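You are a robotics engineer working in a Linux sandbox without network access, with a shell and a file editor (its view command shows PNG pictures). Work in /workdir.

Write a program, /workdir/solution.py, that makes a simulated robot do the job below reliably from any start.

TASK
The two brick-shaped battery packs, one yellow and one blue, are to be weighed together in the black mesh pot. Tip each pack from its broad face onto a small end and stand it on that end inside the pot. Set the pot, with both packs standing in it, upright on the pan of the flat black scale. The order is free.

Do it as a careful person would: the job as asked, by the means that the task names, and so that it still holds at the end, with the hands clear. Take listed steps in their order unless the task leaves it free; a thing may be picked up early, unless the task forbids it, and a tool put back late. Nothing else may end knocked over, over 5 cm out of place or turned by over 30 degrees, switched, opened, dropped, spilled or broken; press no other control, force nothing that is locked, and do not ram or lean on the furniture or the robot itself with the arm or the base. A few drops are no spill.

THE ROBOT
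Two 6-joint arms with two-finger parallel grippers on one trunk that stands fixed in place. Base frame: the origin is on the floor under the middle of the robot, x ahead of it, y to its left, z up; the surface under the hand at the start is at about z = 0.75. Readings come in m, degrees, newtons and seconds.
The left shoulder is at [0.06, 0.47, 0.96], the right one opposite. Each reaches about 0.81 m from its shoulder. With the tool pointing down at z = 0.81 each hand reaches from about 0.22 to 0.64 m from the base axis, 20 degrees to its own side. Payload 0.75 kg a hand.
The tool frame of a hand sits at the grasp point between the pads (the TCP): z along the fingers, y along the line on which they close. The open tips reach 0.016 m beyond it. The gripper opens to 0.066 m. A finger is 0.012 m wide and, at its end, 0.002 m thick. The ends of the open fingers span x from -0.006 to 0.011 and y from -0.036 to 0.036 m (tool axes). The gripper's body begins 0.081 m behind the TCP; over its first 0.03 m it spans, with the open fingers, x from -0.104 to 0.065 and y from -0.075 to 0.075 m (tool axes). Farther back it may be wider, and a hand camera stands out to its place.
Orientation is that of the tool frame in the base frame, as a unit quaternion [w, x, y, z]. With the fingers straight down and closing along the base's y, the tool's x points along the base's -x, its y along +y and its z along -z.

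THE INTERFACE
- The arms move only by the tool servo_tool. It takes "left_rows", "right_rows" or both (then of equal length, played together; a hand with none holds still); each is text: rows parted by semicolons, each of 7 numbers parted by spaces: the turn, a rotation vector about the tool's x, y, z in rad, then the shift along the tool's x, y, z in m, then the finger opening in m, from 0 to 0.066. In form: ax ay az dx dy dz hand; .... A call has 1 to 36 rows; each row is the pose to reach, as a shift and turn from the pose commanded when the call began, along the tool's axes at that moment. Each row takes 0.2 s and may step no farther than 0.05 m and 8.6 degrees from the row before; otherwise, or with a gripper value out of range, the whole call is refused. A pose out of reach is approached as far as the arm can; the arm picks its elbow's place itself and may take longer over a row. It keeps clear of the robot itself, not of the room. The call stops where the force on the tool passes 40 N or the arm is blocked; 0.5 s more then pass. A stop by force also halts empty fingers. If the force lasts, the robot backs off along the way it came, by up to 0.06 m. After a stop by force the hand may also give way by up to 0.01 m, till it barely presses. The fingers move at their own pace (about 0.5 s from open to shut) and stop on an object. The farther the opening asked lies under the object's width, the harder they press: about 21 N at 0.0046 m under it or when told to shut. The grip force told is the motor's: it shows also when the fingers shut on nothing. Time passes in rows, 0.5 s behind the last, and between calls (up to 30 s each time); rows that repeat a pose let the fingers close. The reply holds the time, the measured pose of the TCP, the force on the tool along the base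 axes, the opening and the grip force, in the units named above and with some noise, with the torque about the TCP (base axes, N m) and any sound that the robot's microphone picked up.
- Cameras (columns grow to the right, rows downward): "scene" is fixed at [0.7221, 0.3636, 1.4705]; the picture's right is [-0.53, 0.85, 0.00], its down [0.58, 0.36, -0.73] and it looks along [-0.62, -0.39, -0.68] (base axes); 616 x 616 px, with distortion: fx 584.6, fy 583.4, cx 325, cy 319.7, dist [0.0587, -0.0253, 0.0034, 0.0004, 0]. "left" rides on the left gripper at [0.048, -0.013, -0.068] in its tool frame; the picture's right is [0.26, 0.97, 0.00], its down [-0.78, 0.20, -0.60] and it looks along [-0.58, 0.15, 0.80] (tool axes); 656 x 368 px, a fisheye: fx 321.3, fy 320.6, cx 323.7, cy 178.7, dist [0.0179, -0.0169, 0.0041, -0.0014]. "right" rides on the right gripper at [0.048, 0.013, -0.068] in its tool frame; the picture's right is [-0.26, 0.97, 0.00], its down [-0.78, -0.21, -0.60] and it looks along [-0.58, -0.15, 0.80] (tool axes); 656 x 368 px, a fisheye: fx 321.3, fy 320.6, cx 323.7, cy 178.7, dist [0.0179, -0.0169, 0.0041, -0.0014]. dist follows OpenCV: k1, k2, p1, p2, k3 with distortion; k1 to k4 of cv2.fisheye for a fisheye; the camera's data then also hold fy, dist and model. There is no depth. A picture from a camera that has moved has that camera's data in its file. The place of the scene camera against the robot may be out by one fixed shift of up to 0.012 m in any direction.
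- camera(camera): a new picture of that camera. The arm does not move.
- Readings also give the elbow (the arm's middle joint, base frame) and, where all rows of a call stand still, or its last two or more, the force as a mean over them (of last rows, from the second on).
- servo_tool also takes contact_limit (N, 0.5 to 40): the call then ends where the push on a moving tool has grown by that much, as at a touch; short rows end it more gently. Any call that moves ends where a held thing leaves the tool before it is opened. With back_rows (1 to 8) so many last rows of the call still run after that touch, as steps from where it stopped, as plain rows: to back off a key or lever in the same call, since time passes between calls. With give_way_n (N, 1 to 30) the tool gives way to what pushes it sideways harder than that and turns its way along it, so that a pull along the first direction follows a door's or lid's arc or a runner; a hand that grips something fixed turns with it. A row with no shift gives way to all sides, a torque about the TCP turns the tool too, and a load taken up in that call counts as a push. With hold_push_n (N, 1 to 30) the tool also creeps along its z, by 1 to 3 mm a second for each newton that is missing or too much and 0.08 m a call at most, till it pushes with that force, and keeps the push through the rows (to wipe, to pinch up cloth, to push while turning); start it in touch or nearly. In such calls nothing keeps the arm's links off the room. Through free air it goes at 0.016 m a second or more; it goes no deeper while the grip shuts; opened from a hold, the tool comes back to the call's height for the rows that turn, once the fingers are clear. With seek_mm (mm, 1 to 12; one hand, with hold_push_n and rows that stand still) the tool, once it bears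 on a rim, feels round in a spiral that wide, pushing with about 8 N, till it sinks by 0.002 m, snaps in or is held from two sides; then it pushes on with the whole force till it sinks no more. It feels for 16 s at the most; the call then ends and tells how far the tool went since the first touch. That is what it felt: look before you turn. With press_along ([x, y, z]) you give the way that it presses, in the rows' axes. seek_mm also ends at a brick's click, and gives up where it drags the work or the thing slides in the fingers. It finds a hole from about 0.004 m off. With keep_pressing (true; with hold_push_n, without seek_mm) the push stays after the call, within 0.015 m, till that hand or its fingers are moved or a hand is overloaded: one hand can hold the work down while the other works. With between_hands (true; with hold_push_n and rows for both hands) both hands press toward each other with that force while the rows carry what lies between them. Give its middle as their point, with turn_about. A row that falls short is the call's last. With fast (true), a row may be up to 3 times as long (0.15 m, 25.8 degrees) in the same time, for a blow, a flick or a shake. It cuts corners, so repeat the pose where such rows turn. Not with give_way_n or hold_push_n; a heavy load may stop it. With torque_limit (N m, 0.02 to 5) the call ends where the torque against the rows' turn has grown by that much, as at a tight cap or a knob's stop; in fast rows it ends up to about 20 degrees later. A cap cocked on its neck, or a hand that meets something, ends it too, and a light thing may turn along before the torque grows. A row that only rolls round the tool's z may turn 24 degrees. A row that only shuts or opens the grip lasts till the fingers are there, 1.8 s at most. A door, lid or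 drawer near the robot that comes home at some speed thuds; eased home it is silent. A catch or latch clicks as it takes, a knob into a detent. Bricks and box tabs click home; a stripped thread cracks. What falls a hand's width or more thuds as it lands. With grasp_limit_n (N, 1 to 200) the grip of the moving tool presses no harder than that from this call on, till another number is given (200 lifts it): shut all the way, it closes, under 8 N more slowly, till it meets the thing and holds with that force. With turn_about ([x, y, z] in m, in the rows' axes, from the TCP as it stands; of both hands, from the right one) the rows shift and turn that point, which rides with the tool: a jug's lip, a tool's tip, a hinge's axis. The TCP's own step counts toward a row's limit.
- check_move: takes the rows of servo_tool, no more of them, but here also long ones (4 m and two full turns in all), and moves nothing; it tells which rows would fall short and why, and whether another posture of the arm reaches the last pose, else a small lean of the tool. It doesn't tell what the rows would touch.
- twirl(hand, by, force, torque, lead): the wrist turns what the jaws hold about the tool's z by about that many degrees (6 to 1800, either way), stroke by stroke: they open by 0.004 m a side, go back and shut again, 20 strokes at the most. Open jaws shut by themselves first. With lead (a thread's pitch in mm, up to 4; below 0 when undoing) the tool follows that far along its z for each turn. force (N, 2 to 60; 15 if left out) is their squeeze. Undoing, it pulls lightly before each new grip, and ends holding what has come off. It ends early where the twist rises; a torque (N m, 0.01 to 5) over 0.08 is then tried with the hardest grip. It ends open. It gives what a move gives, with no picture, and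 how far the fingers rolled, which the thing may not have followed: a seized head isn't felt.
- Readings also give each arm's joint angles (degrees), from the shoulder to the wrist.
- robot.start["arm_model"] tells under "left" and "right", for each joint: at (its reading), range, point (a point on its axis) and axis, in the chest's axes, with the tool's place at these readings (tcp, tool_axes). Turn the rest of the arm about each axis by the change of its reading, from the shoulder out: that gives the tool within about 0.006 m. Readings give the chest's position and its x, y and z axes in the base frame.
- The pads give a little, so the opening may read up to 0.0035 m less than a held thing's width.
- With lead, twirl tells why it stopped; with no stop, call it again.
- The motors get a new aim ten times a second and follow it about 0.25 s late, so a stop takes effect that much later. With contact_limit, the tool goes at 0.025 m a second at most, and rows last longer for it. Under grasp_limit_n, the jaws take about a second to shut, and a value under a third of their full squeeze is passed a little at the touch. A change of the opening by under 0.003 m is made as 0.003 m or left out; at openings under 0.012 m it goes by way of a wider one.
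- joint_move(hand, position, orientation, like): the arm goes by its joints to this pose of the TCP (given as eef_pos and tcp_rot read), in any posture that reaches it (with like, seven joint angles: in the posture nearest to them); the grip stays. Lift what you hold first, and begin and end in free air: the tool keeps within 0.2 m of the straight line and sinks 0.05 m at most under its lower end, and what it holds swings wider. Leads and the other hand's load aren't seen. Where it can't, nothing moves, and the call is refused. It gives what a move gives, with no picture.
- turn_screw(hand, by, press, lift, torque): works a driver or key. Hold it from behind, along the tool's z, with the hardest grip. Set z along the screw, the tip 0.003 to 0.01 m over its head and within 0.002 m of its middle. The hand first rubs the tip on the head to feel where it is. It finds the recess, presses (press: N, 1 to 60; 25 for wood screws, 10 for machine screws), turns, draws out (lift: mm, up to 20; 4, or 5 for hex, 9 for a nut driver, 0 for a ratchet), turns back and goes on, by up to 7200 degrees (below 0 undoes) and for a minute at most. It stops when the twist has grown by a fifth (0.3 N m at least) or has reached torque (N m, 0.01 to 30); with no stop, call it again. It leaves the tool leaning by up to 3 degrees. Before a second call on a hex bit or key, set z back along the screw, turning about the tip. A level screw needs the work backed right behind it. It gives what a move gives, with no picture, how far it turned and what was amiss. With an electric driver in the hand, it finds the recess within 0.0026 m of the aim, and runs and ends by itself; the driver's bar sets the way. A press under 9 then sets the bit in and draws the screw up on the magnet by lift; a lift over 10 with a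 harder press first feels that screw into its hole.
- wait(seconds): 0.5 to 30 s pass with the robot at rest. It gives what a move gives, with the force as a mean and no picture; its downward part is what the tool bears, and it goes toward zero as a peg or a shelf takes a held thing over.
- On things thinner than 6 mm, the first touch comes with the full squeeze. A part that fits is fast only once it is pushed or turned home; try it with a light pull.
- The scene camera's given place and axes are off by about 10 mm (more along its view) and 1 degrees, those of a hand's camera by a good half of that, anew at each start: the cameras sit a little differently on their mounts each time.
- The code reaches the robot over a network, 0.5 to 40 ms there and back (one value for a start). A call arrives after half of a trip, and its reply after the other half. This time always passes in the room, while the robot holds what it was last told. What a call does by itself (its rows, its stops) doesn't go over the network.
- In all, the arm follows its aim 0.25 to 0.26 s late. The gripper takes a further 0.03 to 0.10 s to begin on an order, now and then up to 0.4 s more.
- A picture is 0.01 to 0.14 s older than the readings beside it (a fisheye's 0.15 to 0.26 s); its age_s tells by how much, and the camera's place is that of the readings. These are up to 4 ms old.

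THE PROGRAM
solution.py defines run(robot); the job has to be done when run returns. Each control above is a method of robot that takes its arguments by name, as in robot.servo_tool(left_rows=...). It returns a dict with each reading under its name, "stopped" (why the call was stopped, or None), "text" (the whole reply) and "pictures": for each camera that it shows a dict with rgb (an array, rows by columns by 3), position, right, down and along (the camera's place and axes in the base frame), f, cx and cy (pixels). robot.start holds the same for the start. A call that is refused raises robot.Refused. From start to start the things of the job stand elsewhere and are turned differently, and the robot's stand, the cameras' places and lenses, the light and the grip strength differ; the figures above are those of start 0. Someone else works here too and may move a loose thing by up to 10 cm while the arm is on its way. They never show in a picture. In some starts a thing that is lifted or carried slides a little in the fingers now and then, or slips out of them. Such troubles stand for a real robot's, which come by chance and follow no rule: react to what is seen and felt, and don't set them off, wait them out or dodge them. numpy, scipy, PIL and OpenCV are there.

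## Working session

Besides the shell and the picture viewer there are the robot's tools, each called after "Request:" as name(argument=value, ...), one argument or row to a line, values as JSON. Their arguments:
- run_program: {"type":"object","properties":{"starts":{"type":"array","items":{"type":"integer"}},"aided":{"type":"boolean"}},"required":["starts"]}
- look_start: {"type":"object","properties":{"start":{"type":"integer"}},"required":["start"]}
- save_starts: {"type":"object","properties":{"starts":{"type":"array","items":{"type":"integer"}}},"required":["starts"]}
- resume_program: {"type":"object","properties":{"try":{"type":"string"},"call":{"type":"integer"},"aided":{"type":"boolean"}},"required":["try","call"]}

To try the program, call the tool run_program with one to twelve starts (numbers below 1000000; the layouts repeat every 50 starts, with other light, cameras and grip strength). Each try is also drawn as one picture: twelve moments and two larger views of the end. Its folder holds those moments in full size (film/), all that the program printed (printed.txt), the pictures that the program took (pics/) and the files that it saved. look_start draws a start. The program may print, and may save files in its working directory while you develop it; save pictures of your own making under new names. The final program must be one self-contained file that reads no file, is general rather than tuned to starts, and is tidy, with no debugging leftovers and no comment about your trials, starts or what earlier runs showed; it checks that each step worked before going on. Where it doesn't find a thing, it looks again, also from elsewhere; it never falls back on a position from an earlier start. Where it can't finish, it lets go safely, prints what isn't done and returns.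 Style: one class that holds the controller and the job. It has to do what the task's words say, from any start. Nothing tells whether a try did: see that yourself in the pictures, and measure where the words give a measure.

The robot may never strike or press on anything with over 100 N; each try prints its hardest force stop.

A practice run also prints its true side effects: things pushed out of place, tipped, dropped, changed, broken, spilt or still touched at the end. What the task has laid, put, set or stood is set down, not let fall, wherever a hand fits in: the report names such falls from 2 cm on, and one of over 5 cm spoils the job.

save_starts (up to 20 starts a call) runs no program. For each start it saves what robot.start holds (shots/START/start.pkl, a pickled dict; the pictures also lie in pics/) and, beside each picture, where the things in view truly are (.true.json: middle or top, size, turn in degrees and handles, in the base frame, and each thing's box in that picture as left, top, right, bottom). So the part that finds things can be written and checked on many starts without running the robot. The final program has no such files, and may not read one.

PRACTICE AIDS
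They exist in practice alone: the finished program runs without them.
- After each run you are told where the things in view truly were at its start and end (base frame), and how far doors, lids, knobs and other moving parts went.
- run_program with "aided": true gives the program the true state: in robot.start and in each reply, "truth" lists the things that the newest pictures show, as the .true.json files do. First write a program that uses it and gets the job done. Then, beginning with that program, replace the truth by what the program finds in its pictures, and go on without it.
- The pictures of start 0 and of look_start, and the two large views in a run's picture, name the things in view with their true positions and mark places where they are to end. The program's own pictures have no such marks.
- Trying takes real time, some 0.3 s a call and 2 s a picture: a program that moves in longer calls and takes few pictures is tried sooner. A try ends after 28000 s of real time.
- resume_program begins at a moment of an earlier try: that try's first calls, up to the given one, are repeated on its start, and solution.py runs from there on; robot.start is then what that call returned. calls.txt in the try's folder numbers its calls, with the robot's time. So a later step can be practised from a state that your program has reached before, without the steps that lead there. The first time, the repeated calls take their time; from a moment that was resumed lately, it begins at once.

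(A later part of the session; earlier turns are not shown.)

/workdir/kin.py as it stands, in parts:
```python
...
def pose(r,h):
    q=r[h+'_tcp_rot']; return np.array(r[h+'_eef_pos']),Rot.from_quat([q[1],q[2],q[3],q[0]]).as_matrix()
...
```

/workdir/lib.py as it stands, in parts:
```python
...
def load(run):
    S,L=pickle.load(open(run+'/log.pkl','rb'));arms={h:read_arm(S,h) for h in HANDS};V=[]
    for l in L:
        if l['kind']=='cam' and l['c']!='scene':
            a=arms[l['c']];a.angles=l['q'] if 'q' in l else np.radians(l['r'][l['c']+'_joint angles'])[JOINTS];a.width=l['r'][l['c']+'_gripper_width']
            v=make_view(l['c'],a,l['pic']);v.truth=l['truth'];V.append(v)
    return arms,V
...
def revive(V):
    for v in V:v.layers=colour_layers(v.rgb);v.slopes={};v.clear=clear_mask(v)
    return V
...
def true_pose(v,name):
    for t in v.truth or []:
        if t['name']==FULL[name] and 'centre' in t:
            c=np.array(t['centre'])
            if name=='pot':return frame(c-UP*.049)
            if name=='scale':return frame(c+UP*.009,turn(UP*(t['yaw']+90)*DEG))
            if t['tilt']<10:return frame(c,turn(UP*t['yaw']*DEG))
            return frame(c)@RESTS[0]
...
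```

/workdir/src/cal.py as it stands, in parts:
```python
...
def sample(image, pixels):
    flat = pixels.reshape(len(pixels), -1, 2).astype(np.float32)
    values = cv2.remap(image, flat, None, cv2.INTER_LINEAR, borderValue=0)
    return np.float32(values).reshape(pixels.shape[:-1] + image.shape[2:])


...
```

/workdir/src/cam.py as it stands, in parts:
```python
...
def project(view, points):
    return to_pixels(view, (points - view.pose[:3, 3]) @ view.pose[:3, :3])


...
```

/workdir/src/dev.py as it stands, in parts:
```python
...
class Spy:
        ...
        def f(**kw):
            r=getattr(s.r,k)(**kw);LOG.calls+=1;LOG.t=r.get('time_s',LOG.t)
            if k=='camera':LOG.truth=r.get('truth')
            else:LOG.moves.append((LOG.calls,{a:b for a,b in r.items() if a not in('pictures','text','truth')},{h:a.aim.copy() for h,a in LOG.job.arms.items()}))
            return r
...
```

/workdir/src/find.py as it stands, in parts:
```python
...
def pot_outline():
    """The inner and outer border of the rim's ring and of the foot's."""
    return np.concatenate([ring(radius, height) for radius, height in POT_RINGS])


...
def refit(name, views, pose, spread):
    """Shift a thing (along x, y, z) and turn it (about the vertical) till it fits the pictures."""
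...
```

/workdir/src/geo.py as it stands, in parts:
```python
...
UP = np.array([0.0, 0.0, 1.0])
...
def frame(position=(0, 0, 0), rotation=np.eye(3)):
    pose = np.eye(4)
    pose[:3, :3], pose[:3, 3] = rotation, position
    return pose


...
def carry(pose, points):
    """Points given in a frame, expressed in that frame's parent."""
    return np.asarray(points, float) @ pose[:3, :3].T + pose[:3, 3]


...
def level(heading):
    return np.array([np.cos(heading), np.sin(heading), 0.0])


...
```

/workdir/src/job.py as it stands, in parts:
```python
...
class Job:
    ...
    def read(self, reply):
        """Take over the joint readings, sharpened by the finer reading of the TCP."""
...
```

```bash
cd /workdir && cat src/cal.py src/find.py src/dev.py
```

```text
# ---------------------------------------------------------------- fitting outlines to edges

def sample(image, pixels):
    flat = pixels.reshape(len(pixels), -1, 2).astype(np.float32)
    values = cv2.remap(image, flat, None, cv2.INTER_LINEAR, borderValue=0)
    return np.float32(values).reshape(pixels.shape[:-1] + image.shape[2:])


def strokes(corners, count=1):
    """A chain of straight lines, each cut into short strokes of three points."""
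    corners = np.asarray(corners, float)
    along = np.linspace(0.1, 0.9, 3 * count).reshape(count, 3, 1)
    return np.concatenate([a + (b - a) * along for a, b in zip(corners, corners[1:])])


def ring(radius, height, count=24):
    angles = np.linspace(0, 2 * np.pi, 3 * count, endpoint=False).reshape(count, 3)
    return np.stack([radius * np.cos(angles), radius * np.sin(angles), np.full_like(angles, height)], -1)


def level_poses(places):
    """Poses from rows of x, y, z and the turn about the vertical."""
    poses = np.tile(np.eye(4), (len(places), 1, 1))
    poses[:, :3, 3] = places[:, :3]
    if places.shape[1] > 3:
        poses[:, :3, :3] = Rotation.from_rotvec(places[:, 3:4] * UP).as_matrix()
    return poses


def edge_steps(view, layer, poses, outline, blur):
    """For each pose and stroke: how much the layer steps up across it, whether it is in sight and how long it looks."""
    local = inverse(view.pose) @ poses
    points = outline.reshape(-1, 3) @ local[:, :3, :3].transpose(0, 2, 1) + local[:, None, :3, 3]
    pixels = to_pixels(view, points.astype(np.float32)).reshape(len(poses), -1, 3, 2)
    width = blur * view.focal[0] / np.linalg.norm(local[0, :3, 3] + outline.mean((0, 1)) @ local[0, :3, :3].T)
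    width = 0.8 * 2.0 ** np.clip(np.round(np.log2(width / 0.8)), 0, 4)
    if (layer, width) not in view.slopes:
        smooth = cv2.GaussianBlur(np.float32(view.layers[layer]), (0, 0), width) * (0.31 * np.hypot(width, 1))
        view.slopes[layer, width] = cv2.merge([cv2.Sobel(smooth, -1, 1, 0), cv2.Sobel(smooth, -1, 0, 1)])
    slope = sample(view.slopes[layer, width], pixels).mean(2)
    along = pixels[:, :, 2] - pixels[:, :, 0]
    length = np.hypot(*along.T).T + 1e-6
    step = (slope[..., 0] * along[..., 1] - slope[..., 1] * along[..., 0]) / length
    return step, sample(view.clear, pixels).min(2), length


def edge_score(views, poses, outline, blur):
    """The share of an outline that lies on edges, whichever side of them is the brighter."""
    total = weight = 0
    for view in views:
        step, seen, _ = edge_steps(view, "shade", poses, outline, blur)
        total = total + (seen * (np.abs(step) / (np.abs(step) + 0.1) - 0.3)).mean(1)
        weight = weight + seen.mean(1)
    return total / max(np.median(weight), 0.6) + 0.3


def climb(score, guess, spread, count=160):
    """Seek the parameters with the best score, in ever narrower clouds of trials and ever sharper pictures."""
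    random = np.random.default_rng(0)
    trials = guess + np.array(spread) * random.uniform(-1, 1, (4 * count, len(guess)))
    coarse = max(spread[:3]) / 5
    for stage in range(9):
        blur = max(coarse * 0.6 ** stage, 0.0003)
        best = trials[np.argsort(-score(trials, blur))[:count // 10]]
        best = best[(np.abs(best - best[0]) <= spread).all(1)]
        scatter = (best - best.mean(0)) / np.sqrt(len(best))
        trials = best[:4].mean(0) + random.normal(size=(count, len(best))) @ scatter * 1.1
        trials += random.normal(size=trials.shape) * spread * 0.1 * 0.6 ** stage
    found = best[:8].mean(0)
    return found, score(found[None], blur)[0]


# ---------------------------------------------------------------- calibration

def finger_sections(opening):
    """The corners of both fingers, level by level from the tips, in the tool frame."""
    levels = [np.interp(np.linspace(0, 0.092, 24), FINGER[:, 0], column) for column in FINGER.T]
    return np.array([[[(x, side * (opening / 2 + y), TIP - back) for x in (low, high) for y in (inner, outer)]
                      for back, low, high, inner, outer in zip(*levels)] for side in (-1, 1)])


def clear_mask(view):
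    """1 where the picture shows the room, 0 where the fingers or the lens's edge hide it."""
    mask = np.zeros(view.rgb.shape[:2], np.uint8)
    cv2.circle(mask, np.int32(view.centre).tolist(), 335, 1, -1)
    for finger in project(view, carry(view.tool, finger_sections(view.opening))):
        for level in range(len(finger) - 1):
            cv2.fillConvexPoly(mask, cv2.convexHull(np.int32(finger[level:level + 2].reshape(-1, 2))), 0)
    return cv2.erode(mask, np.ones((9, 9), np.uint8), borderValue=0)


def find_fingertips(views):
    """The pixels of one hand's fingertip corners, from pictures in which only the room changes."""
    view = copy(views[0])
    shade = np.sort([other.layers["shade"] for other in views], axis=0)[int(0.7 * len(views))]
    view.layers, view.slopes = {"shade": shade}, {}
    fingers = finger_sections(view.opening)
    outline = np.concatenate([strokes([finger[4, 0], finger[0, 0], finger[0, 2], finger[4, 3]][::side], 3)
                              for finger, side in zip(fingers, (1, -1))])

    def score(shifts, blur):
        return np.abs(edge_steps(view, "shade", view.tool @ level_poses(shifts), outline, blur)[0].mean(1))

    shift, _ = climb(score, np.zeros(3), [0.02] * 3, 400)
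    return project(view, carry(view.tool, fingers[:, 0] + shift))


def calibrate(arms, views, pairs, fingertips, landmarks, scales):
    """Fit each arm's joint offsets, camera mount and place, so that all pictures tell the same."""
    spread = np.r_[np.radians([1, 1, 1, 3, 1.5, 4]), [0.008] * 3, [0.5 * DEG] * 3, [0.002] * 3]
    first = {hand: next(view for view in views if view.hand == hand) for hand in HANDS}

    def apply(scaled):
        for hand, values in zip(HANDS, scaled.reshape(2, -1)):
            arm = arms[hand]
            arm.scaled, values = values.copy(), values * spread
            arm.offsets, arm.shift = values[:6], values[12:]
            arm.mount = arm.seat @ frame(values[6:9], turn(values[9:12]))
        for view in views:
            place_view(view, arms[view.hand])

    def misses(scaled, weight):
        apply(scaled)
        tips = [project(first[hand], carry(first[hand].tool, finger_sections(first[hand].opening)[:, 0])) - pixels
                for hand, pixels in fingertips.items()]
        spots = [np.array([drop_to(view, pixel, height) for view, pixel in sightings])
                 for sightings, height in landmarks if sightings]
        scatter = [(spot - spot.mean(0)).ravel() / 0.0004 for spot in spots]
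        return np.concatenate([ray_gaps(views, pairs) * weight, np.ravel(tips), *scatter, scaled])

    scaled = np.concatenate([arms[hand].scaled for hand in HANDS])
    for scale in scales:
        apply(scaled)
        weight = 0.5 / scale / (1 + (0.5 * ray_gaps(views, pairs) / scale) ** 2)
        scaled = least_squares(misses, scaled, args=(weight,), max_nfev=3).x
    apply(scaled)
    return (np.abs(ray_gaps(views, pairs)) < 1.5).sum()


# ---------------------------------------------------------------- finding the things

def floor_plan(height, cell):
    """A grid of points over the part of the work top within the arms' reach."""
    x, y = np.meshgrid(np.arange(0.13, 0.68, cell), np.arange(-0.62, 0.62, cell))
    return np.stack([x, y, np.full_like(x, height)], -1).astype(np.float32)


def level_edges(views, plan, faint=0.04):
    """The edges that the pictures agree on at one height, as vectors of twice their direction."""
    total, weight = 0, 0.5
    for view in views:
        local = (plan - np.float32(view.pose[:3, 3])) @ np.float32(view.pose[:3, :3])
        pixels = to_pixels(view, local)
        steep = (view.pose[2, 3] - plan[0, 0, 2]) / np.linalg.norm(local, axis=-1)
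        seen = cv2.erode(sample(view.clear, pixels), np.ones((5, 5))) * np.clip(3 * steep - 1, 0, 1)
        shade = cv2.GaussianBlur(sample(np.float32(view.layers["shade"]), pixels), (0, 0), 0.8)
        slope = (cv2.Sobel(shade, -1, 1, 0) + 1j * cv2.Sobel(shade, -1, 0, 1)) ** 2
        total, weight = total + seen * slope / (np.abs(slope) + faint), weight + seen
    return (total / weight).astype(np.complex64)


def outline_votes(edges, outline, cell):
    """How well an outline fits the edges, for each cell that its middle may lie in."""
    half = int(np.abs(outline[..., :2]).max() / cell) + 2
    kernel = np.zeros((2 * half + 1, 2 * half + 1), np.complex64)
    along = (outline[:, 2, :2] - outline[:, 0, :2]) @ [1, 1j]
    columns, rows = np.int32(np.round(outline[..., :2] / cell) + half).T
    np.add.at(kernel, (rows, columns), -(along / np.abs(along)) ** 2 / rows.size)
    return sum(cv2.filter2D(part(edges).copy(), -1, part(kernel).copy(), borderType=cv2.BORDER_CONSTANT)
               for part in (np.real, np.imag))


def best_views(views, spot, radius, count):
    """The pictures that show a spot best: near, from above and uncovered."""
    def merit(view):
        away = view.pose[:3, 3] - spot
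        seen = sample(view.clear, project(view, spot + ring(radius, 0.0, 4))).mean()
        return seen * max(away[2], 0) ** 0.5 / np.linalg.norm(away) ** 1.5
    return [view for view in sorted(views, key=merit, reverse=True)[:count] if merit(view) > 0]


def scale_outline():
    """The top's border, the tare button and the display."""
    box = np.array([[1, 1, 0], [-1, 1, 0], [-1, -1, 0], [1, -1, 0], [1, 1, 0]])
    return np.concatenate([strokes(box * [0.108, 0.084, 0], 5), ring(0.009, 0.0, 4) + [-0.086, -0.055, 0],
                           strokes(box * [0.0127, 0.031, 0] + [-0.0855, 0, 0], 4)])


def pot_outline():
    """The inner and outer border of the rim's ring and of the foot's."""
    return np.concatenate([ring(radius, height) for radius, height in POT_RINGS])


def score_of(name, views, poses, blur):
    if name in PACKS:
        return pack_score(views, name, poses, blur)
    return edge_score(views, poses, pot_outline() if name == "pot" else scale_outline(), blur)


def refit(name, views, pose, spread):
    """Shift a thing (along x, y, z) and turn it (about the vertical) till it fits the pictures."""
    rest = frame(rotation=pose[:3, :3])

    def score(places, blur):
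        astray = np.maximum(np.abs(places[:, 2] - pose[2, 3]) - spread[2], 0)
        return score_of(name, views, level_poses(places) @ rest, blur) - 30 * astray

    place, fit = climb(score, np.r_[pose[:3, 3], 0.0][:len(spread)], spread)
    for view in views:
        view.slopes.clear()
    return SimpleNamespace(pose=level_poses(place[None])[0] @ rest, fit=fit, views=views)


def landmark(name, pose, views):
    """The pixels at which each hand's near pictures show a thing on the work top, and the height it is known to have."""
    height, sightings = TABLE + {"scale": SCALE[2], "pot": 0.0}.get(name, PACK[2] / 2), []
    for hand in HANDS:
        near = best_views([view for view in views if view.hand == hand
                           and np.linalg.norm(view.pose[:3, 3] - pose[:3, 3]) < 0.33], pose[:3, 3], 0.03, 5)
        seen = near and refit(name, near, pose, [0.006, 0.006, 0.006, 0.05])
        if seen and seen.fit > GOOD_FIT and abs(seen.pose[2, 3] - height) < 0.009:
            sightings += [(view, project(view, seen.pose[:3, 3])) for view in near]
    return sightings, height


def refit_held(name, view, held):
    """How a held thing lies in the fingers, where it may have slid or turned."""
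    spread = np.array([0.005, 0.002, 0.005, 0.05, 0.06, 0.01] if name == "pot" else [0.005, 0.001, 0.005, 0.02, 0.06, 0.02])

    def poses(slides):
        moves = np.tile(np.eye(4), (len(slides), 1, 1))
        moves[:, :3, :3], moves[:, :3, 3] = Rotation.from_rotvec(slides[:, 3:]).as_matrix(), slides[:, :3]
        return frame(PADS) @ moves @ frame(-PADS) @ held

    def score(slides, blur):
        oddness = np.hypot(1, slides / spread) - 1
        return score_of(name, [view], view.tool @ poses(slides), blur) - 0.02 * oddness.sum(1)

    guesses = [np.r_[way * slide, 0, 0, 0] for way in (UP, -view.tool[2, :3]) for slide in (0.005, 0.012)]
    slide, fit = max((climb(score, guess, spread, 240) for guess in [np.zeros(6), *guesses]), key=lambda found: found[1])
    print('   slide', name, slide[:3] * 1000, slide[3:] / DEG, round(fit, 2), score(np.zeros((1, 6)), .0003))  # dev
    return poses(slide[None])[0], fit


def find_scale(views):
    """The middle of the scale's top, with x pointing away from the display."""
    plan = floor_plan(TABLE + SCALE[2], 0.003)
    edges, trials = level_edges(views, plan), []
    for heading in np.arange(0, 360, 3) * DEG:
        votes = outline_votes(edges, scale_outline() @ turn(UP * heading).T, 0.003)
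        trials.append((votes.max(), heading, votes.argmax()))
    _, heading, cell = max(trials)
    guess = frame(plan.reshape(-1, 3)[cell], turn(UP * heading))
    near = best_views(views, guess[:3, 3], 0.07, 6)
    return [refit("scale", near, guess, [0.008, 0.008, 0.008, 0.05])] if near else []


def find_pot(views, floors):
    """The middle of the upright pot's foot, for each height that it may stand at."""
    found = []
    for floor in floors:
        votes = [outline_votes(level_edges(views, floor_plan(floor + part[0, 0, 2], 0.002)), part, 0.002)
                 for part in np.split(pot_outline(), 2)]
        votes = np.prod([np.maximum(cv2.dilate(part, np.ones((3, 3))), 0) for part in votes], axis=0)
        guess = frame(floor_plan(floor, 0.002).reshape(-1, 3)[cv2.blur(votes, (3, 3)).argmax()])
        near = best_views(views, guess[:3, 3] + UP * POT_HEIGHT, POT_RADIUS, 4)
        if near:
            found.append(refit("pot", near, guess, [0.005, 0.005, 0.005]))
    return found


@functools.cache
def pack_outline():
    """Strokes round a pack's faces, each with its own face and the face beyond it; the sleeve's come first.

    Faces 0 to 3 are the long ones, 4 and 5 the small ends.
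    """
    sleeve, caps = [], []
    for face, (way, small) in itertools.product(range(4), ((1, 4), (-1, 5))):
        corners, side = np.roll([(1, -1), (1, 1), (-1, 1), (-1, -1)], -face, axis=0)[:2][::way], (face - way) % 4
        (end, first, second), (tip, start, stop) = ((way * half[0], *corners * half[1:]) for half in (SLEEVE, CAPS))
        sleeve += [([(end, *first), (-end, *first)], 3, face, side), ([(end, *second), (end, *first)], 2, face, face)]
        caps += [([(sign * end, *start), (sign * tip, *start)], 1, face, side) for sign in (-1, 1)]
        caps += [([(tip, *start), (tip, *stop)], 3, *faces) for faces in ((face, small), (small, face))]
    parts = [(stroke, own, beyond) for corners, count, own, beyond in sleeve + caps for stroke in strokes(corners, count)]
    return [np.array(column) for column in zip(*parts)]


def pack_score(views, colour, poses, blur):
    """The share of a pack's visible edges at which the brightness changes or the sleeve's colour ends.

    The sleeve leaves one of the two broad faces black; the better of both readings counts.
    """
    outline, own, beyond = pack_outline()
    black, sleeve = np.reshape([1, 3], (2, 1, 1)), np.arange(len(outline)) < SLEEVE_STROKES
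    total = weight = 0
    for view in views:
        eye = np.einsum("nji,nj->ni", poses[:, :3, :3], view.pose[:3, 3] - poses[:, :3, 3])
        distance = np.linalg.norm(eye, axis=1, keepdims=True)
        facing = np.clip(8 * (eye @ FACES.T - np.abs(FACES) @ PACK / 2) / distance, 0, 1)
        crease = facing[:, beyond] * (own != beyond)
        shade, seen, length = edge_steps(view, "shade", poses, outline, blur)
        shown = facing[:, own] * (1 - 0.75 * crease) * length * ((own != black) | (beyond != black))
        tint = np.zeros_like(shade)
        tint[:, sleeve] = edge_steps(view, colour, poses, outline[sleeve], blur)[0]
        shade, tint = np.abs(shade) / (np.abs(shade) + K1), tint / (np.abs(tint) + K2)
        border = sleeve * (own != black) * (1 - crease * (beyond != black))
        match = shade * K5 + border * (K4 * tint - (K5 - K3) * shade)
        total = total + (shown * seen * (match - 0.3)).sum(2) / shown.sum(2)
        weight = weight + (shown * seen).sum(2) / shown.sum(2)
    return total.max(0) / max(np.median(weight), 0.6) + 0.3


K1, K2, K3, K4, K5 = 0.12, 0.06, 0.5, 0.6, 0.9
def colour_spots(views, colour):
    """Middles of the largest patches of a colour over the work top, as (picture, pixel)."""
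    spots = []
    for view in views:
        mask = np.uint8((view.layers[colour] > 0.1) & (view.clear > 0))
        _, _, stats, middles = cv2.connectedComponentsWithStats(cv2.dilate(mask, np.ones((7, 7))))
        for area, pixel in zip(stats[1:, 4], middles[1:]):
            spot = drop_to(view, pixel, TABLE + 0.02)
            away = np.linalg.norm(spot - view.pose[:3, 3])
            size = area * (away / view.focal[0]) ** 2
            if 0.15 < spot[0] < 0.66 and abs(spot[1]) < 0.62 and 0.0004 < size < 0.006 and away < 0.45:
                spots.append((min(size, 0.0018) / away, view, pixel, spot))
    chosen = []
    for _, view, pixel, spot in sorted(spots, key=lambda entry: -entry[0]):
        if all(np.linalg.norm(spot - other) > 0.04 for _, _, other in chosen):
            chosen.append((view, pixel, spot))
    return [(view, pixel) for view, pixel, _ in chosen[:3]]


def find_pack(views, colour, floors):
    """The poses that a pack may have at each patch of its colour, resting on any of its faces."""
    found = []
    for view, pixel in colour_spots(views, colour):
        others = best_views(views, drop_to(view, pixel, TABLE + 0.02), 0.025, 3)
        near = [view] + [other for other in others if other is not view][:2]
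        for floor, (axis, rest) in itertools.product(floors(view, pixel), enumerate(RESTS)):
            guess = frame(drop_to(view, pixel, floor + PACK[axis] / 2)) @ rest
            found.append(refit(colour, near, guess, [0.014, 0.014, 0.004, np.pi / 2]))
    return found


def upright_axis(pose):
    return np.abs(pose[2, :3]).argmax()


import pickle, time, traceback
np.set_printoptions(precision=2, suppress=True, linewidth=200)
class Log:
    def __init__(s): s.views=[];s.things=[];s.truth=None;s.t=0;s.pic=0;s.calls=0;s.moves=[];s.last={}
    def view(s,v):
        v.truth=s.truth;v.n=s.calls;c=copy(v);c.layers=c.clear=None;c.slopes={};s.views.append(c)
        for T in s.truth or []:
            if 'centre' in T:
                k=T['name'] if T['name'] in('pen pot','parts scale','blue battery pack','yellow battery pack') else None
                now=(*T['centre'],T.get('tilt',0));old=s.last.get(k)
                if k and old and (np.abs(np.subtract(now,old))>[.0025,.0025,.0025,2]).any():print('      TRUE',v.n,k.split()[0],np.int32(np.round(np.array(now[:3])*1000)),'moved',np.int32(np.round(np.subtract(now,old)[:3]*1000)),'tilt',now[3])
                if k and (not old or (np.abs(np.subtract(now,old))>[.0025,.0025,.0025,2]).any()):s.last[k]=now
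    def thing(s,name,t,tag='found'):
        full={'pot':'pen pot','scale':'parts scale'}.get(name,name+' battery pack');err=''
        for T in [T for v in sorted(t.views,key=lambda v:-v.n) for T in v.truth or []]:
            if T['name']==full and 'centre' in T:
                c=carry(t.pose,{'pot':(0,0,.049),'scale':(0,0,-.009)}.get(name,(0,0,0)));err='err %s tilt %s'%(np.round((c-T['centre'])*1000,1),T.get('tilt'));break
        print('  #%d t%.0f'%(s.calls,s.t),tag,name,np.int32(t.pose[:3,3]*1000),'up',upright_axis(t.pose),'fit %.2f'%t.fit,err)
        s.things.append((tag,name,t.pose.copy(),t.fit,[v.n for v in t.views]))
    def held(s,name,v,held):
        s.thing(name,SimpleNamespace(pose=v.tool@held,fit=0,views=[v]),'nominal');s.views[-1].held=held.copy();s.views[-1].heldname=name
LOG=Log()
class Spy:
    def __init__(s,r): s.r=r;s.start=r.start;s.Refused=r.Refused
    def __getattr__(s,k):
        def f(**kw):
            r=getattr(s.r,k)(**kw);LOG.calls+=1;LOG.t=r.get('time_s',LOG.t)
            if k=='camera':LOG.truth=r.get('truth')
            else:LOG.moves.append((LOG.calls,{a:b for a,b in r.items() if a not in('pictures','text','truth')},{h:a.aim.copy() for h,a in LOG.job.arms.items()}))
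            return r
        return f
def pad():print(" "*3200+".")
def run(robot):
    job=LOG.job=Job(Spy(robot))
    try: job.run()
    except Exception: traceback.print_exc(file=__import__('sys').stdout)
    for v in LOG.views: place_view(v,job.arms[v.hand])
    print('peak MB',__import__('resource').getrusage(0).ru_maxrss//1024)
    for a in job.arms.values(): a.load=None
    pickle.dump((job.arms,LOG.views,LOG.things,LOG.moves,job.clutter),open('job.pkl','wb'));pad()
```

```bash
cd /workdir && sed -n 270,292p src/job.py; grep -v "^ *$" runs/018_start16/printed.txt | cut -c1-190 | sed -n 1,110p; cat sim.py summ.py
```

```text
        for name in self.things.keys() - {"scale"}:
            shadow = carry(self.things[name].pose, body_points(name))[:, None] + ring(0.024, 0.0, 4).reshape(-1, 3)
            stamp(self.clutter, shadow.reshape(-1, 3), 0)

    def floors(self, view, pixel):
        """The heights that a pack seen at a pixel may rest at: the work top's or the scale's."""
        if "scale" not in self.things:
            return [TABLE]
        spot = carry(inverse(self.things["scale"].pose), drop_to(view, pixel, TABLE + SCALE[2] + 0.02))
        outside = (np.abs(spot) - SCALE / 2)[:2].max()
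        return [TABLE] * int(outside > -0.03) + [TABLE + SCALE[2] + 0.002] * int(outside < 0.03)

    def seated(self, name):
        """A thing's pose, at the height at which it rests on the work top, the scale or the pot's floor."""
        pose = self.things[name].pose
        foot = carry(pose, body_points(name))[:, 2].min() - POT_FLOOR * self.is_in_pot(name)
        return raised(pose, min(TABLE - foot, TABLE + SCALE[2] - foot, key=abs))

    def note(self, name, thing):
        """Take over a thing's new pose; what stands in the pot goes with it."""
        for pack in filter(self.is_in_pot, PACKS if name == "pot" else ()):
            self.things[pack].pose = frame(thing.pose[:3, 3] - self.things[name].pose[:3, 3]) @ self.things[pack].pose
        self.things[name] = thing
  #84 t136 find [] scale [ 347 -122  768] up 2 fit 0.76 err [-2.2 -2.3  0.1] tilt 0
  #84 t136 find [0.44] pot [240 130 751] up 2 fit 0.77 err [-0.9 -1.2  1.6] tilt 0
  #84 t136 find [0.64 0.53] blue [442 263 761] up 2 fit 0.74 err [-0.9 -2.   1.5] tilt 0
  #84 t136 find [0.49 0.47] yellow [ 280 -321  759] up 2 fit 0.67 err [-3.3 -1.5 -0.4] tilt 0
calibrated 8107
  #84 t136 found scale [ 347 -122  768] up 2 fit 0.76 err [-2.5 -2.3  0.2] tilt 0
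  #84 t136 found pot [239 130 750] up 2 fit 0.77 err [-1.1 -1.5  0.7] tilt 0
  #84 t136 found blue [442 263 761] up 2 fit 0.75 err [-0.3 -2.1  1.5] tilt 0
  #84 t136 found yellow [ 280 -321  760] up 2 fit 0.67 err [-3.5 -1.4  0. ] tilt 0
front 0.22
   plan pot ('right', 1.75, array([ 0.37, -0.12,  0.77]), 340, 20)
  #86 t171 confirm pot [239 130 752] up 2 fit 0.75 err [-1.2 -2.   2.2] tilt 0
  #88 t174 near pot [239 129 751] up 2 fit 0.67 err [-1.2 -2.1  1.8] tilt 0
   home [-0.3 -0.1  1.5] [ 0.1  0.3 -0.4]
   gripped 0.0036
      TRUE 92 pen [ 365 -120  842] moved [ 124 -252   43] tilt 1
  #92 t184 nominal pot [ 366 -119  794] up 2 fit 0.00 err [1.7 0.1 1.2] tilt 1
   slide pot [ 1.47 -1.59 -1.33] [ 2.79 -1.49  0.08] 0.59 [0.45]
  #92 t184 held pot [ 365 -124  793] up 2 fit 0.59 err [ 0.3 -2.4  0.2] tilt 1
   home [ 0.6 -1.3 -1. ] [-0.2 -0.2  0.2]
   set 0.002 [-0.35 -0.91 -0.92] 0.0036
      TRUE 99 pen [ 366 -118  817] moved [  1   2 -25] tilt 0
  #99 t197 confirm pot [ 363 -119  768] up 2 fit 0.74 err [-2.2 -1.7  0.3] tilt 0
  #99 t197 confirm scale [ 347 -121  768] up 2 fit 0.40 err [-2.2 -1.3  0.9] tilt 0
      TRUE 101 pen [314 -91 817] moved [-52  27   0] tilt 0
  #101 t201 confirm scale [ 347 -121  766] up 2 fit 0.69 err [-3.  -1.2 -1.3] tilt 0
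   plan blue ('left', 2.15, array([0.3 , 0.02, 0.75]), 240, 68)
  #104 t211 confirm blue [443 263 759] up 2 fit 0.76 err [ 0.4 -2.7 -0.2] tilt 0
  #106 t214 near blue [442 264 758] up 2 fit 0.74 err [-0.1 -1.9 -1.4] tilt 0
   home [ 0.1  2.1 -1.4] [0.7 0.7 2.1] [-0.6  0.1 -0.7] [-0.2 -0.3 -0.2]
   gripped 0.025
      TRUE 112 blue [302  22 813] moved [-141 -244   53] tilt 90
  #112 t226 nominal blue [300  18 811] up 0 fit 0.00 err [-1.9 -3.5 -1.2] tilt 90
   slide blue [-0.02 -0.25 -1.15] [-0.54 -0.93  0.84] 0.67 [0.48]
  #112 t226 held blue [300  19 812] up 0 fit 0.67 err [-1.5 -2.8 -0.8] tilt 90
   home [-1.   0.7 -0.9] [ 0.3  0.2 -0.3]
   set 0.002 [0.05 0.05 1.66] 0.025
   set 0.005 [-0.9   1.3   1.69] 0.025
      TRUE 120 blue [301  20 785] moved [ -1  -2 -28] tilt 90
  #120 t242 confirm blue [300  18 784] up 0 fit 0.73 err [-0.8 -1.4 -0.2] tilt 90
   plan blue ('right', 0.33, array([ 0.38, -0.13,  0.77]), 139, -14)
  #123 t258 confirm blue [299  19 782] up 0 fit 0.79 err [-2.  -0.6 -2.8] tilt 90
  #125 t260 near blue [300  18 786] up 0 fit 0.68 err [-0.7 -1.3  1.1] tilt 90
   home [-1.4 -1.5 -2. ] [1.1 2.4 4.6] [-0.   0.5 -0.4] [ 0.3 -0.1  0.2]
   gripped 0.019
      TRUE 131 blue [ 316 -171  922] moved [  15 -191  137] tilt 89
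      TRUE 131 pen [ 315 -109  817] moved [  1 -18   0] tilt 0
  #131 t272 nominal blue [ 314 -174  922] up 0 fit 0.00 err [-1.8 -3.3  0.5] tilt 89
   slide blue [-1.02 -0.99  1.78] [0.65 0.43 1.31] 0.65 [0.61]
  #131 t272 held blue [ 314 -173  920] up 0 fit 0.65 err [-1.1 -2.  -1.4] tilt 89
  #131 t272 confirm pot [ 376 -128  766] up 2 fit 0.27 err [ 61.  -19.9  -1.1] tilt 0
Setback: the pot isn't where it was
   home [-0.1 -0.6 -0.2] [ 0.2 -0.1  0.2]
   set 0.002 [-0.24 -0.45  2.63] 0.019
   set 0.005 [-0.3  -0.06  2.72] 0.019
   set 0.008 [-0.61 -0.6   2.39] 0.019
      TRUE 141 blue [302  19 785] moved [ -14  190 -137] tilt 90
      TRUE 141 pen [ 314 -122  808] moved [ -1 -13  -9] tilt 90
  #141 t292 confirm pot [ 373 -116  765] up 2 fit 0.28 err [59.8  5.3  6.9] tilt 90
  #141 t292 find [0.27] pot [ 290 -152  746] up 2 fit 0.52 err [-23.9 -30.3 -12.4] tilt 90
  #143 t298 confirm pot [ 349 -127  768] up 2 fit 0.31 err [35.1 -5.4  9. ] tilt 90
  #143 t298 find [0.42] pot [538  28 764] up 2 fit 0.54 err [224.4 150.6   5.1] tilt 90
  #145 t304 confirm pot [ 367 -113  765] up 2 fit 0.22 err [53.9  8.7  6.1] tilt 90
  #145 t304 find [0.42] pot [ 306 -115  763] up 2 fit 0.42 err [-7.   6.3  4.7] tilt 90
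  #148 t316 confirm pot [ 350 -124  766] up 2 fit 0.36 err [36.1 -2.1  7.7] tilt 90
  #148 t316 find [0.43] pot [ 309 -119  754] up 2 fit 0.44 err [-4.9  2.9 -4.2] tilt 90
  #234 t462 find [0.59] pot [623 424 751] up 2 fit 0.60 err [309.  546.1  -7.5] tilt 90
  #234 t462 confirm blue [301  17 783] up 0 fit 0.79 err [-0.5 -1.6 -1.8] tilt 90
   plan pot None
   plan pot ('left', 4.2, array([0.39, 0.04, 0.75]), 240, 10)
  #237 t476 confirm pot [617 413 748] up 2 fit 0.49 err [303.6 535.7 -10.2] tilt 90
  #237 t476 find [0.48] pot [597 359 766] up 2 fit 0.49 err [283.2 481.4   7.9] tilt 90
Setback: the pot isn't where it was
  #239 t482 confirm pot [624 426 747] up 2 fit 0.51 err [310.9 548.1 -12. ] tilt 90
  #239 t482 find [0.46] pot [624 425 746] up 2 fit 0.52 err [310.7 547.9 -12.9] tilt 90
  #241 t488 confirm pot [620 422 747] up 2 fit 0.49 err [306.  544.8 -11.1] tilt 90
  #241 t488 find [0.5] pot [634 251 745] up 2 fit 0.50 err [320.1 373.6 -14. ] tilt 90
  #243 t494 confirm pot [621 424 752] up 2 fit 0.57 err [307.5 546.2  -6. ] tilt 90
   plan pot None
   plan pot ('left', 4.19, array([0.39, 0.04, 0.75]), 240, 10)
  #245 t501 confirm pot [617 413 749] up 2 fit 0.48 err [303.3 535.7  -9.9] tilt 90
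  #245 t501 find [0.46] pot [596 357 763] up 2 fit 0.48 err [282.7 479.    4.8] tilt 90
Setback: the pot isn't where it was
  #247 t506 confirm pot [624 423 749] up 2 fit 0.51 err [310.1 545.3  -9.2] tilt 90
  #247 t506 find [0.47] pot [626 426 745] up 2 fit 0.52 err [312.3 548.  -13.8] tilt 90
  #249 t512 confirm pot [621 423 747] up 2 fit 0.49 err [307.4 545.4 -11.3] tilt 90
  #249 t512 find [0.49] pot [634 252 745] up 2 fit 0.50 err [320.6 374.2 -14. ] tilt 90
  #251 t518 confirm pot [622 423 752] up 2 fit 0.57 err [308.6 545.8  -6. ] tilt 90
   plan pot None
   plan pot ('left', 4.2, array([0.39, 0.04, 0.75]), 240, 10)
  #253 t525 confirm pot [617 413 748] up 2 fit 0.48 err [303.7 535.2 -11. ] tilt 90
  #253 t525 find [0.48] pot [596 357 764] up 2 fit 0.48 err [282.7 479.    5.2] tilt 90
Setback: the pot isn't where it was
  #255 t531 confirm pot [624 425 747] up 2 fit 0.51 err [310.5 547.9 -12. ] tilt 90
  #255 t531 find [0.48] pot [624 425 744] up 2 fit 0.51 err [310.5 547.9 -14. ] tilt 90
  #257 t537 confirm pot [622 429 751] up 2 fit 0.48 err [308.4 551.2  -7.1] tilt 90
  #257 t537 find [0.49] pot [643 256 771] up 2 fit 0.53 err [329.5 378.2  12.7] tilt 90
  #259 t542 confirm pot [622 423 752] up 2 fit 0.57 err [308.  545.8  -6.1] tilt 90
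   plan pot None
   plan pot ('left', 4.2, array([0.39, 0.04, 0.75]), 240, 10)
  #261 t549 confirm pot [617 405 749] up 2 fit 0.47 err [303.8 528.   -9.8] tilt 90
  #261 t549 find [0.47] pot [596 358 763] up 2 fit 0.49 err [282.2 480.1   4.8] tilt 90
Setback: the pot isn't where it was
  #263 t555 confirm pot [624 422 749] up 2 fit 0.52 err [310.9 544.8  -9.9] tilt 90
  #263 t555 find [0.48] pot [624 422 749] up 2 fit 0.52 err [310.9 544.8  -9.8] tilt 90
  #265 t561 confirm pot [624 428 748] up 2 fit 0.48 err [311.  550.6 -10.4] tilt 90
  #265 t561 find [0.46] pot [643 268 770] up 2 fit 0.49 err [329.  390.2  11.5] tilt 90
  #267 t566 confirm pot [621 423 752] up 2 fit 0.57 err [308.  545.9  -6.1] tilt 90
   plan pot None
   plan pot ('left', 4.2, array([0.39, 0.04, 0.75]), 240, 10)
"""kinematic dry run of the planner on true layouts"""
import os,sys,json,io,contextlib
os.environ['PARTS']='geo cam cal find job'
exec(open('lib.py').read())
class L:
    def thing(*a):pass
    def view(*a):pass
    def held(*a):pass
LOG=L()
def layout(k):
    T={}
    for f in glob.glob(f'shots/{k}/pics/*.true.json'):
        d=json.load(open(f))
        for t in (d if isinstance(d,list) else d.get('things')):
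            if 'centre' in t:T[t['name'],tuple(t['centre'])]=t
    return list(T.values())
class Dry(Job):
    def __init__(s,k,move=None):
        start=pickle.load(open(f'shots/{k}/start.pkl','rb'))
        Job.__init__(s,SimpleNamespace(start=start));s.rows=0;s.plans=[];s.true={}
        for t in layout(k):
            c=np.array(t['centre']);n=t['name'];R=turn(UP*t.get('yaw',0)*DEG)
            if n=='pen pot':s.true['pot']=frame(c-UP*.049)
            elif n=='parts scale':s.true['scale']=frame(c+UP*.009,turn(UP*(t['yaw']+90)*DEG))
            elif n.endswith('battery pack') and n.split()[0] in PACKS:s.true[n.split()[0]]=frame(c,R)
            elif 'size' in t and len(t['size'])==3 and c[0]>.2:
                stamp(s.clutter,carry(frame(c,R),np.array(list(itertools.product((-.5,.5),(-.5,.5),(0,))))*t['size']),1)
        s.clutter[:,int(.66/CELL):]=1;s.clutter[:int(.18/CELL)]=1;s.clutter[int(1.42/CELL):]=1
        s.front=s.true['scale'][0,3]-.125 if 'scale' in s.true else .22
        if move:move(s)
    def survey(s):
        s.things={n:SimpleNamespace(pose=p,fit=1,views=[]) for n,p in s.true.items()}
        for h,a in s.arms.items():a.angles=reach(a,survey_pose(h,*OUTER[-1]));a.aim=a.angles.copy()
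    def follow(s,paths,rest=False,**k):
        for h,p in paths.items():
            a=s.arms[h];a.angles=np.array(p[-1]);a.aim=a.angles.copy();s.rows+=len(p)
    def grip(s,h,o):
        a=s.arms[h];a.opening=o;a.width=o if o>0 else s.cur.grasp.width
    def look(s,h):return SimpleNamespace(tool=s.where(h),hand=h,pose=s.where(h)@s.arms[h].mount)
    def confirm(s,n,v,*a):s.unsure.discard(n);return True
    def pick(s,p):
        s.cur=p;s.plans.append('%s:%s%s %.1f'%(p.name,p.hand[0],'T' if p.tipping else 'I' if p.goal.in_pot else '',p.cost)+('(%d,%d)'%tuple(p.goal.foot[:2]*1000) if not p.goal.in_pot else ''));Job.pick(s,p)
hiding=lambda v,t:v
def refit_held(name,view,held):return held,1
if __name__=='__main__':
  for k in (map(int,sys.argv[1:]) if len(sys.argv)>1 else range(30)):
    t=time.time();j=Dry(k);o=io.StringIO()
    if len(j.true)<4:print(k,'missing',set(['pot','scale','blue','yellow'])-set(j.true));continue
    with contextlib.redirect_stdout(o):j.run()
    print(k,'OK ' if all(j.is_in_pot(n) for n in PACKS) else 'BAD',' | '.join(j.plans),j.rows,'%.0fs'%(time.time()-t),[l for l in o.getvalue().splitlines() if 'Setback' in l or 'not done' in l.lower()],flush=True)
import sys,re,glob,numpy as np
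for d in sorted([d for a in sys.argv[1:] for d in glob.glob(f'runs/{a}*')],key=lambda d:(d[:8],int(d.split('start')[1]))):
    L=open(d+'/printed.txt').read().splitlines();fits={};o=[];plans=[]
    for l in L:
        m=re.match(r'\s+#(\d+) t\d+ (\w+) (?:\[.*?\] )?(\w+) \[.*fit (\S+)',l)
        if m:
            if m[2] in('confirm','held','near'):fits.setdefault(m[2][0]+m[3][0].replace('y','k').replace('b','k'),[]).append(float(m[4]))
            n=m[1]
        if l.startswith('Setback') or 'Traceback' in l or 'Error' in l:o.append('#%s %s'%(n,l[9:75]))
        m=re.match(r"\s+plan (\w+) \('(\w)\w+', (\S+),",l)
        if m:plans.append(m[1][0]+m[2]+'%.0f'%float(m[3]))
    end=[l for l in L if l.startswith(('Done','Not done','peak'))]
    print(d[5:],*end,'|',*plans,'|',*['%s %.2f'%(k,min(v)) for k,v in fits.items()])
    for x in o:print('      ',x)
```

View /workdir/start0/pics/000_scene.png

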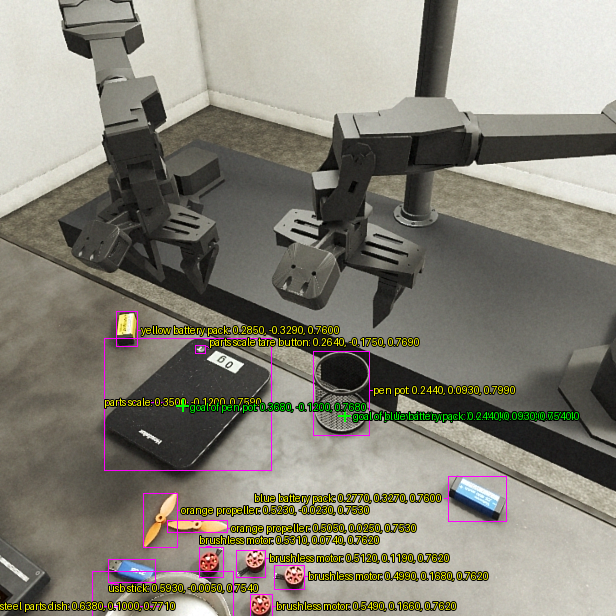

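```bash
cd /workdir && grep -E "plan|Setback" runs/018_start14/printed.txt | head -12; cat lib.py; python sim.py 2>&1 | cut -c1-220
```

```text
   plan pot None
   plan pot ('left', 3.5, array([0.34, 0.09, 0.75]), 40, 0)
   plan pot ('right', 1.41, array([ 0.42, -0.06,  0.77]), 80, 20)
   plan blue ('left', 4.02, array([0.32, 0.07, 0.75]), 200, 60)
   plan blue ('left', 0.32, array([0.35, 0.24, 0.75]), 40, -15)
   plan blue ('left', 4.03, array([0.32, 0.07, 0.75]), 200, 60)
   plan blue ('left', 0.01, array([0.35, 0.24, 0.75]), 40, -15)
   plan blue ('left', 4.03, array([0.32, 0.07, 0.75]), 200, 60)
   plan blue ('left', 0.0, array([0.35, 0.24, 0.75]), 220, 15)
   plan blue ('left', 4.03, array([0.32, 0.07, 0.75]), 200, 60)
   plan blue ('left', 0.01, array([0.35, 0.24, 0.75]), 220, 15)
   plan blue ('left', 4.03, array([0.32, 0.07, 0.75]), 200, 60)
import pickle,sys,time,glob,os
for f in os.environ.get('PARTS','geo cam cal find').split(): exec(open(f'/workdir/src/{f}.py').read())
np.set_printoptions(precision=2,suppress=True,linewidth=200)
def load(run):
    S,L=pickle.load(open(run+'/log.pkl','rb'));arms={h:read_arm(S,h) for h in HANDS};V=[]
    for l in L:
        if l['kind']=='cam' and l['c']!='scene':
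            a=arms[l['c']];a.angles=l['q'] if 'q' in l else np.radians(l['r'][l['c']+'_joint angles'])[JOINTS];a.width=l['r'][l['c']+'_gripper_width']
            v=make_view(l['c'],a,l['pic']);v.truth=l['truth'];V.append(v)
    return arms,V
def truth(V,name):
    for v in V:
        for t in v.truth or []:
            if t['name']==name and 'centre' in t:return t

def draw(v,pose,outline,col=(255,0,0),zoom=2,size=200):
    u=project(v,carry(pose,outline)).reshape(-1,2);c=(u.min(0)+u.max(0))/2;zoom=min(6,size*.8/np.ptp(u,axis=0).max());M=np.array([[zoom,0,size/2-c[0]*zoom],[0,zoom,size/2-c[1]*zoom]])
    im=cv2.warpAffine(np.uint8((v.rgb/255)**.7*255),M,(size,size),flags=cv2.INTER_CUBIC)
    for p in u:cv2.circle(im,np.int32(np.round(M@[*p,1])).tolist(),1,col,-1)
    return im
def grid(ims,cols,out='m.png'):
    ims=ims+[ims[0]*0]*(-len(ims)%cols);cv2.imwrite(out,np.vstack([np.hstack(ims[k:k+cols]) for k in range(0,len(ims),cols)])[...,::-1])

def revive(V):
    for v in V:v.layers=colour_layers(v.rgb);v.slopes={};v.clear=clear_mask(v)
    return V
FULL={'pot':'pen pot','scale':'parts scale','blue':'blue battery pack','yellow':'yellow battery pack'}
def true_pose(v,name):
    for t in v.truth or []:
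        if t['name']==FULL[name] and 'centre' in t:
            c=np.array(t['centre'])
            if name=='pot':return frame(c-UP*.049)
            if name=='scale':return frame(c+UP*.009,turn(UP*(t['yaw']+90)*DEG))
            if t['tilt']<10:return frame(c,turn(UP*t['yaw']*DEG))
            return frame(c)@RESTS[0]
def upgrade(arms):
    for a in arms.values():
        if not hasattr(a,'shift'):a.shift=np.zeros(3);a.scaled=np.r_[a.scaled,0,0,0]
    return arms
def drawpack(v,pose,size=186):
    o,own,_=pack_outline();eye=carry(inverse(pose),v.pose[:3,3]);N=np.array([[0,1,0],[0,0,1],[0,-1,0],[0,0,-1],[1,0,0],[-1,0,0]])
    return draw(v,pose,o[(N@eye-np.abs(N)@PACK/2>0)[own]][:,1:2],size=size)
0 OK  pot:r 0.8(368,-120) | blue:lT 1.7(280,29) | blue:rI 0.3 | yellow:rT 1.6(389,-270) | yellow:rI 0.3 584 2s []
1 OK  pot:r 1.4(368,-120) | blue:lT 1.3(280,29) | blue:rI 0.3 | yellow:rT 1.0(419,-330) | yellow:rI 0.3 582 2s []
2 OK  pot:l 2.0(300,39) | pot:r 0.5(368,-120) | blue:lT 1.7(280,29) | blue:rI 0.3 | yellow:rT 1.2(430,-439) | yellow:rI 0.4 681 5s []
3 OK  pot:l 2.1(340,39) | pot:r 0.5(418,-120) | blue:lT 2.1(319,19) | blue:rI 0.2 | yellow:rT 1.0(479,-289) | yellow:rI 0.4 696 5s []
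4 OK  pot:l 2.3(340,39) | pot:r 0.5(418,-120) | blue:lT 2.4(330,29) | blue:rI 0.6 | yellow:rT 0.7(460,-389) | yellow:rI 0.4 742 5s []
5 OK  pot:r 0.6(368,-170) | blue:lT 1.7(280,29) | blue:rI 0.3 | yellow:rT 1.2(430,-439) | yellow:rI 0.4 579 3s []
6 OK  pot:r 2.4(368,-120) | blue:lT 1.4(280,29) | blue:rI 0.3 | yellow:rT 0.9(419,-270) | yellow:rI 0.3 580 2s []
7 OK  pot:r 0.9(418,-170) | blue:lT 1.3(360,-29) | blue:rI 0.2 | yellow:rT 1.7(430,-439) | yellow:rI 0.4 569 2s []
8 OK  pot:r 3.6(368,-120) | blue:lT 1.8(280,29) | blue:rI 0.3 | yellow:rT 1.4(419,-409) | yellow:rI 0.4 609 2s []
9 OK  pot:r 2.5(368,-120) | blue:lT 1.8(280,29) | blue:rI 0.3 | yellow:rT 1.0(409,-270) | yellow:rI 0.3 596 2s []
10 OK  pot:l 2.1(300,39) | pot:r 0.5(368,-120) | blue:lT 1.7(280,29) | blue:rI 0.3 | yellow:rT 1.0(430,-360) | yellow:rI 0.4 671 5s []
11 OK  pot:l 2.4(368,-70) | blue:lT 3.9(280,70) | blue:rI 2.0 | yellow:rT 1.0(469,-280) | yellow:rI 0.3 588 2s []
12 OK  pot:l 1.9(300,39) | pot:r 0.5(368,-120) | blue:lT 1.3(280,29) | blue:rI 0.3 | yellow:rT 1.1(419,-310) | yellow:rI 0.3 714 5s []
13 OK  pot:l 2.2(300,39) | pot:r 0.5(368,-120) | blue:lT 1.7(280,29) | blue:rI 0.3 | yellow:rT 0.7(490,-430) | yellow:rI 0.5 662 5s []
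14 BAD pot:l 3.7(340,79) | pot:r 1.2(418,-70) | blue:l 0.3(349,259) | blue:l 0.0(349,259) | blue:l 0.0(349,259) | blue:l 0.0(349,259) | blue:l 0.0(349,259) | blue:l 0.0(349,259) | blue:l 0.0(349,259) | blue:l 0.0(349,259
15 OK  pot:r 1.5(368,-120) | blue:lT 1.9(280,29) | blue:rI 0.3 | yellow:rT 0.8(449,-360) | yellow:rI 0.4 581 2s []
16 OK  pot:r 1.8(368,-120) | blue:lT 2.1(280,59) | blue:rI 0.5 | yellow:rT 2.9(400,-289) | yellow:rI 0.3 599 2s []
17 OK  pot:r 0.4(368,-120) | blue:lT 3.1(280,59) | blue:rI 0.5 | yellow:rT 0.7(449,-340) | yellow:rI 0.3 584 2s []
18 OK  pot:r 2.3(418,-120) | blue:lT 2.1(319,19) | blue:rI 0.2 | yellow:rT 0.7(449,-349) | yellow:rI 0.4 586 2s []
19 OK  pot:r 1.9(368,-70) | blue:lT 3.1(280,70) | blue:rI 2.0 | yellow:rT 1.3(379,-300) | yellow:rI 0.4 640 2s []
20 OK  pot:r 0.6(368,-170) | blue:lT 1.0(280,29) | blue:rI 0.3 | yellow:r 3.3(370,-340) | yellow:rT 1.0(430,-319) | yellow:rI 0.4 656 3s []
21 OK  pot:r 1.2(368,-70) | blue:lT 2.9(280,70) | blue:rI 2.0 | yellow:rT 1.3(379,-239) | yellow:rI 0.4 610 3s []
22 OK  pot:r 1.9(418,-170) | blue:lT 1.7(330,0) | blue:rI 0.3 | yellow:r 2.4(409,-340) | yellow:rT 1.2(449,-340) | yellow:rI 0.3 641 3s []
23 OK  pot:r 1.5(368,-120) | blue:lT 2.2(280,29) | blue:rI 0.3 | yellow:rT 1.0(449,-430) | yellow:rI 0.4 590 2s []
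24 OK  pot:r 1.3(418,-120) | blue:lT 1.9(330,29) | blue:rI 0.6 | yellow:rT 0.7(460,-340) | yellow:rI 0.3 626 3s []
25 OK  pot:l 1.9(300,39) | pot:r 0.5(368,-120) | blue:lT 1.9(280,29) | blue:rI 0.3 | yellow:rT 1.0(400,-270) | yellow:rI 0.3 688 5s []
26 OK  pot:r 0.5(368,-120) | blue:l 0.1(400,180) | blue:lT 1.3(280,59) | blue:rI 0.5 | yellow:rT 1.0(439,-389) | yellow:rI 0.4 644 3s []
27 OK  pot:r 2.9(368,-170) | blue:lT 1.5(280,29) | blue:rI 0.3 | yellow:rT 1.0(439,-389) | yellow:rI 0.4 618 3s []
28 OK  pot:l 2.0(300,39) | pot:r 0.5(368,-120) | blue:lT 2.2(280,59) | blue:rI 0.5 | yellow:rT 0.7(439,-270) | yellow:rI 0.3 696 6s []
29 OK  pot:l 2.4(368,-70) | blue:lT 4.4(280,70) | blue:rI 2.0 | yellow:r 0.1(349,-239) | yellow:rT 0.8(370,-219) | yellow:rI 0.3 664 3s []
```

```bash
cd /workdir && cat > e14.py <<'EOF'
import os,sys
os.environ['PARTS']='geo cam cal find job'
exec(open('lib.py').read())
from multiprocessing import Pool
def one(d):
    arms,V,things,moves,cl=pickle.load(open(d+'/job.pkl','rb'));out=[]
    V=revive(V[28:] if len(V)<60 else V[28:50]);last=None
    rng=np.random.default_rng(0)
    for v in V:
        p=true_pose(v,'pot')
        if p is None or hasattr(v,'held'):continue
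        if v.opening<0.028:continue
        o=carry(p,pot_outline().reshape(-1,3));share=sample(v.clear,project(v,o)[None]).mean();dist=np.linalg.norm(v.pose[:3,3]-p[:3,3]-UP*.05)
        t=time.time();f=refit('pot',[v],p,[0.01,0.01,0.003]);t=time.time()-t
        q=frame(level(rng.uniform(0,6.3))*.07)@p
        o=carry(q,pot_outline().reshape(-1,3));share2=sample(v.clear,project(v,o)[None]).mean()
        g=refit('pot',[v],q,[0.01,0.01,0.003])
        out.append((share,dist,f.fit,np.linalg.norm(f.pose[:2,3]-p[:2,3])*1000,share2,g.fit,t))
    return out
if __name__=='__main__':
    R=np.array(sum(Pool(4).map(one,[d for d in glob.glob('runs/01[678]*') if 'start16' not in d and 'start14' not in d]),[]))
    for lo,hi in((0,.2),(.2,.4),(.4,.6),(.6,.8),(.8,1.01)):
        for dl,dh in((0,.22),(.22,.3),(.3,.5)):
            a=R[(R[:,0]>=lo)&(R[:,0]<hi)&(R[:,1]>=dl)&(R[:,1]<dh)];b=R[(R[:,4]>=lo)&(R[:,4]<hi)&(R[:,1]>=dl)&(R[:,1]<dh)]
            if len(a):print(lo,dl,len(a),'true',np.percentile(a[:,2],[0,10,50]),'err',np.percentile(a[:,3],[50,100]),'false',len(b) and np.percentile(b[:,5],[50,90,100]))
    print(R[:,6].mean())
EOF
nproc; python e14.py
```

```text
2
0 0.22 37 true [0.3 0.3 0.3] err [ 4.56 11.63] false [0.3  0.36 0.46]
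0 0.3 153 true [0.3 0.3 0.3] err [ 4.56 18.93] false [0.3  0.34 0.43]
0.2 0 3 true [0.51 0.52 0.54] err [3.18 4.06] false 0
0.2 0.22 8 true [0.45 0.46 0.5 ] err [3.   7.41] false [0.33 0.37 0.4 ]
0.2 0.3 29 true [0.44 0.45 0.52] err [ 6.69 15.29] false [0.35 0.41 0.46]
0.4 0 4 true [0.52 0.53 0.62] err [2.66 4.8 ] false [0.36 0.41 0.46]
0.4 0.22 14 true [0.54 0.57 0.64] err [3.23 8.81] false [0.42 0.47 0.54]
0.4 0.3 36 true [0.56 0.63 0.7 ] err [ 5.61 13.01] false [0.41 0.5  0.58]
0.6 0 1 true [0.72 0.72 0.72] err [3.67 3.67] false [0.3  0.32 0.33]
0.6 0.22 20 true [0.63 0.65 0.72] err [3.58 9.38] false [0.34 0.45 0.48]
0.6 0.3 25 true [0.62 0.68 0.77] err [ 5.   11.55] false [0.39 0.51 0.56]
0.8 0 4 true [0.64 0.64 0.66] err [2.45 3.92] false [0.39 0.4  0.41]
0.8 0.22 6 true [0.64 0.64 0.69] err [2.17 4.9 ] false [0.31 0.38 0.42]
0.8 0.3 39 true [0.63 0.72 0.79] err [ 5.25 11.13] false [0.38 0.44 0.46]
0.1266787527787565
```

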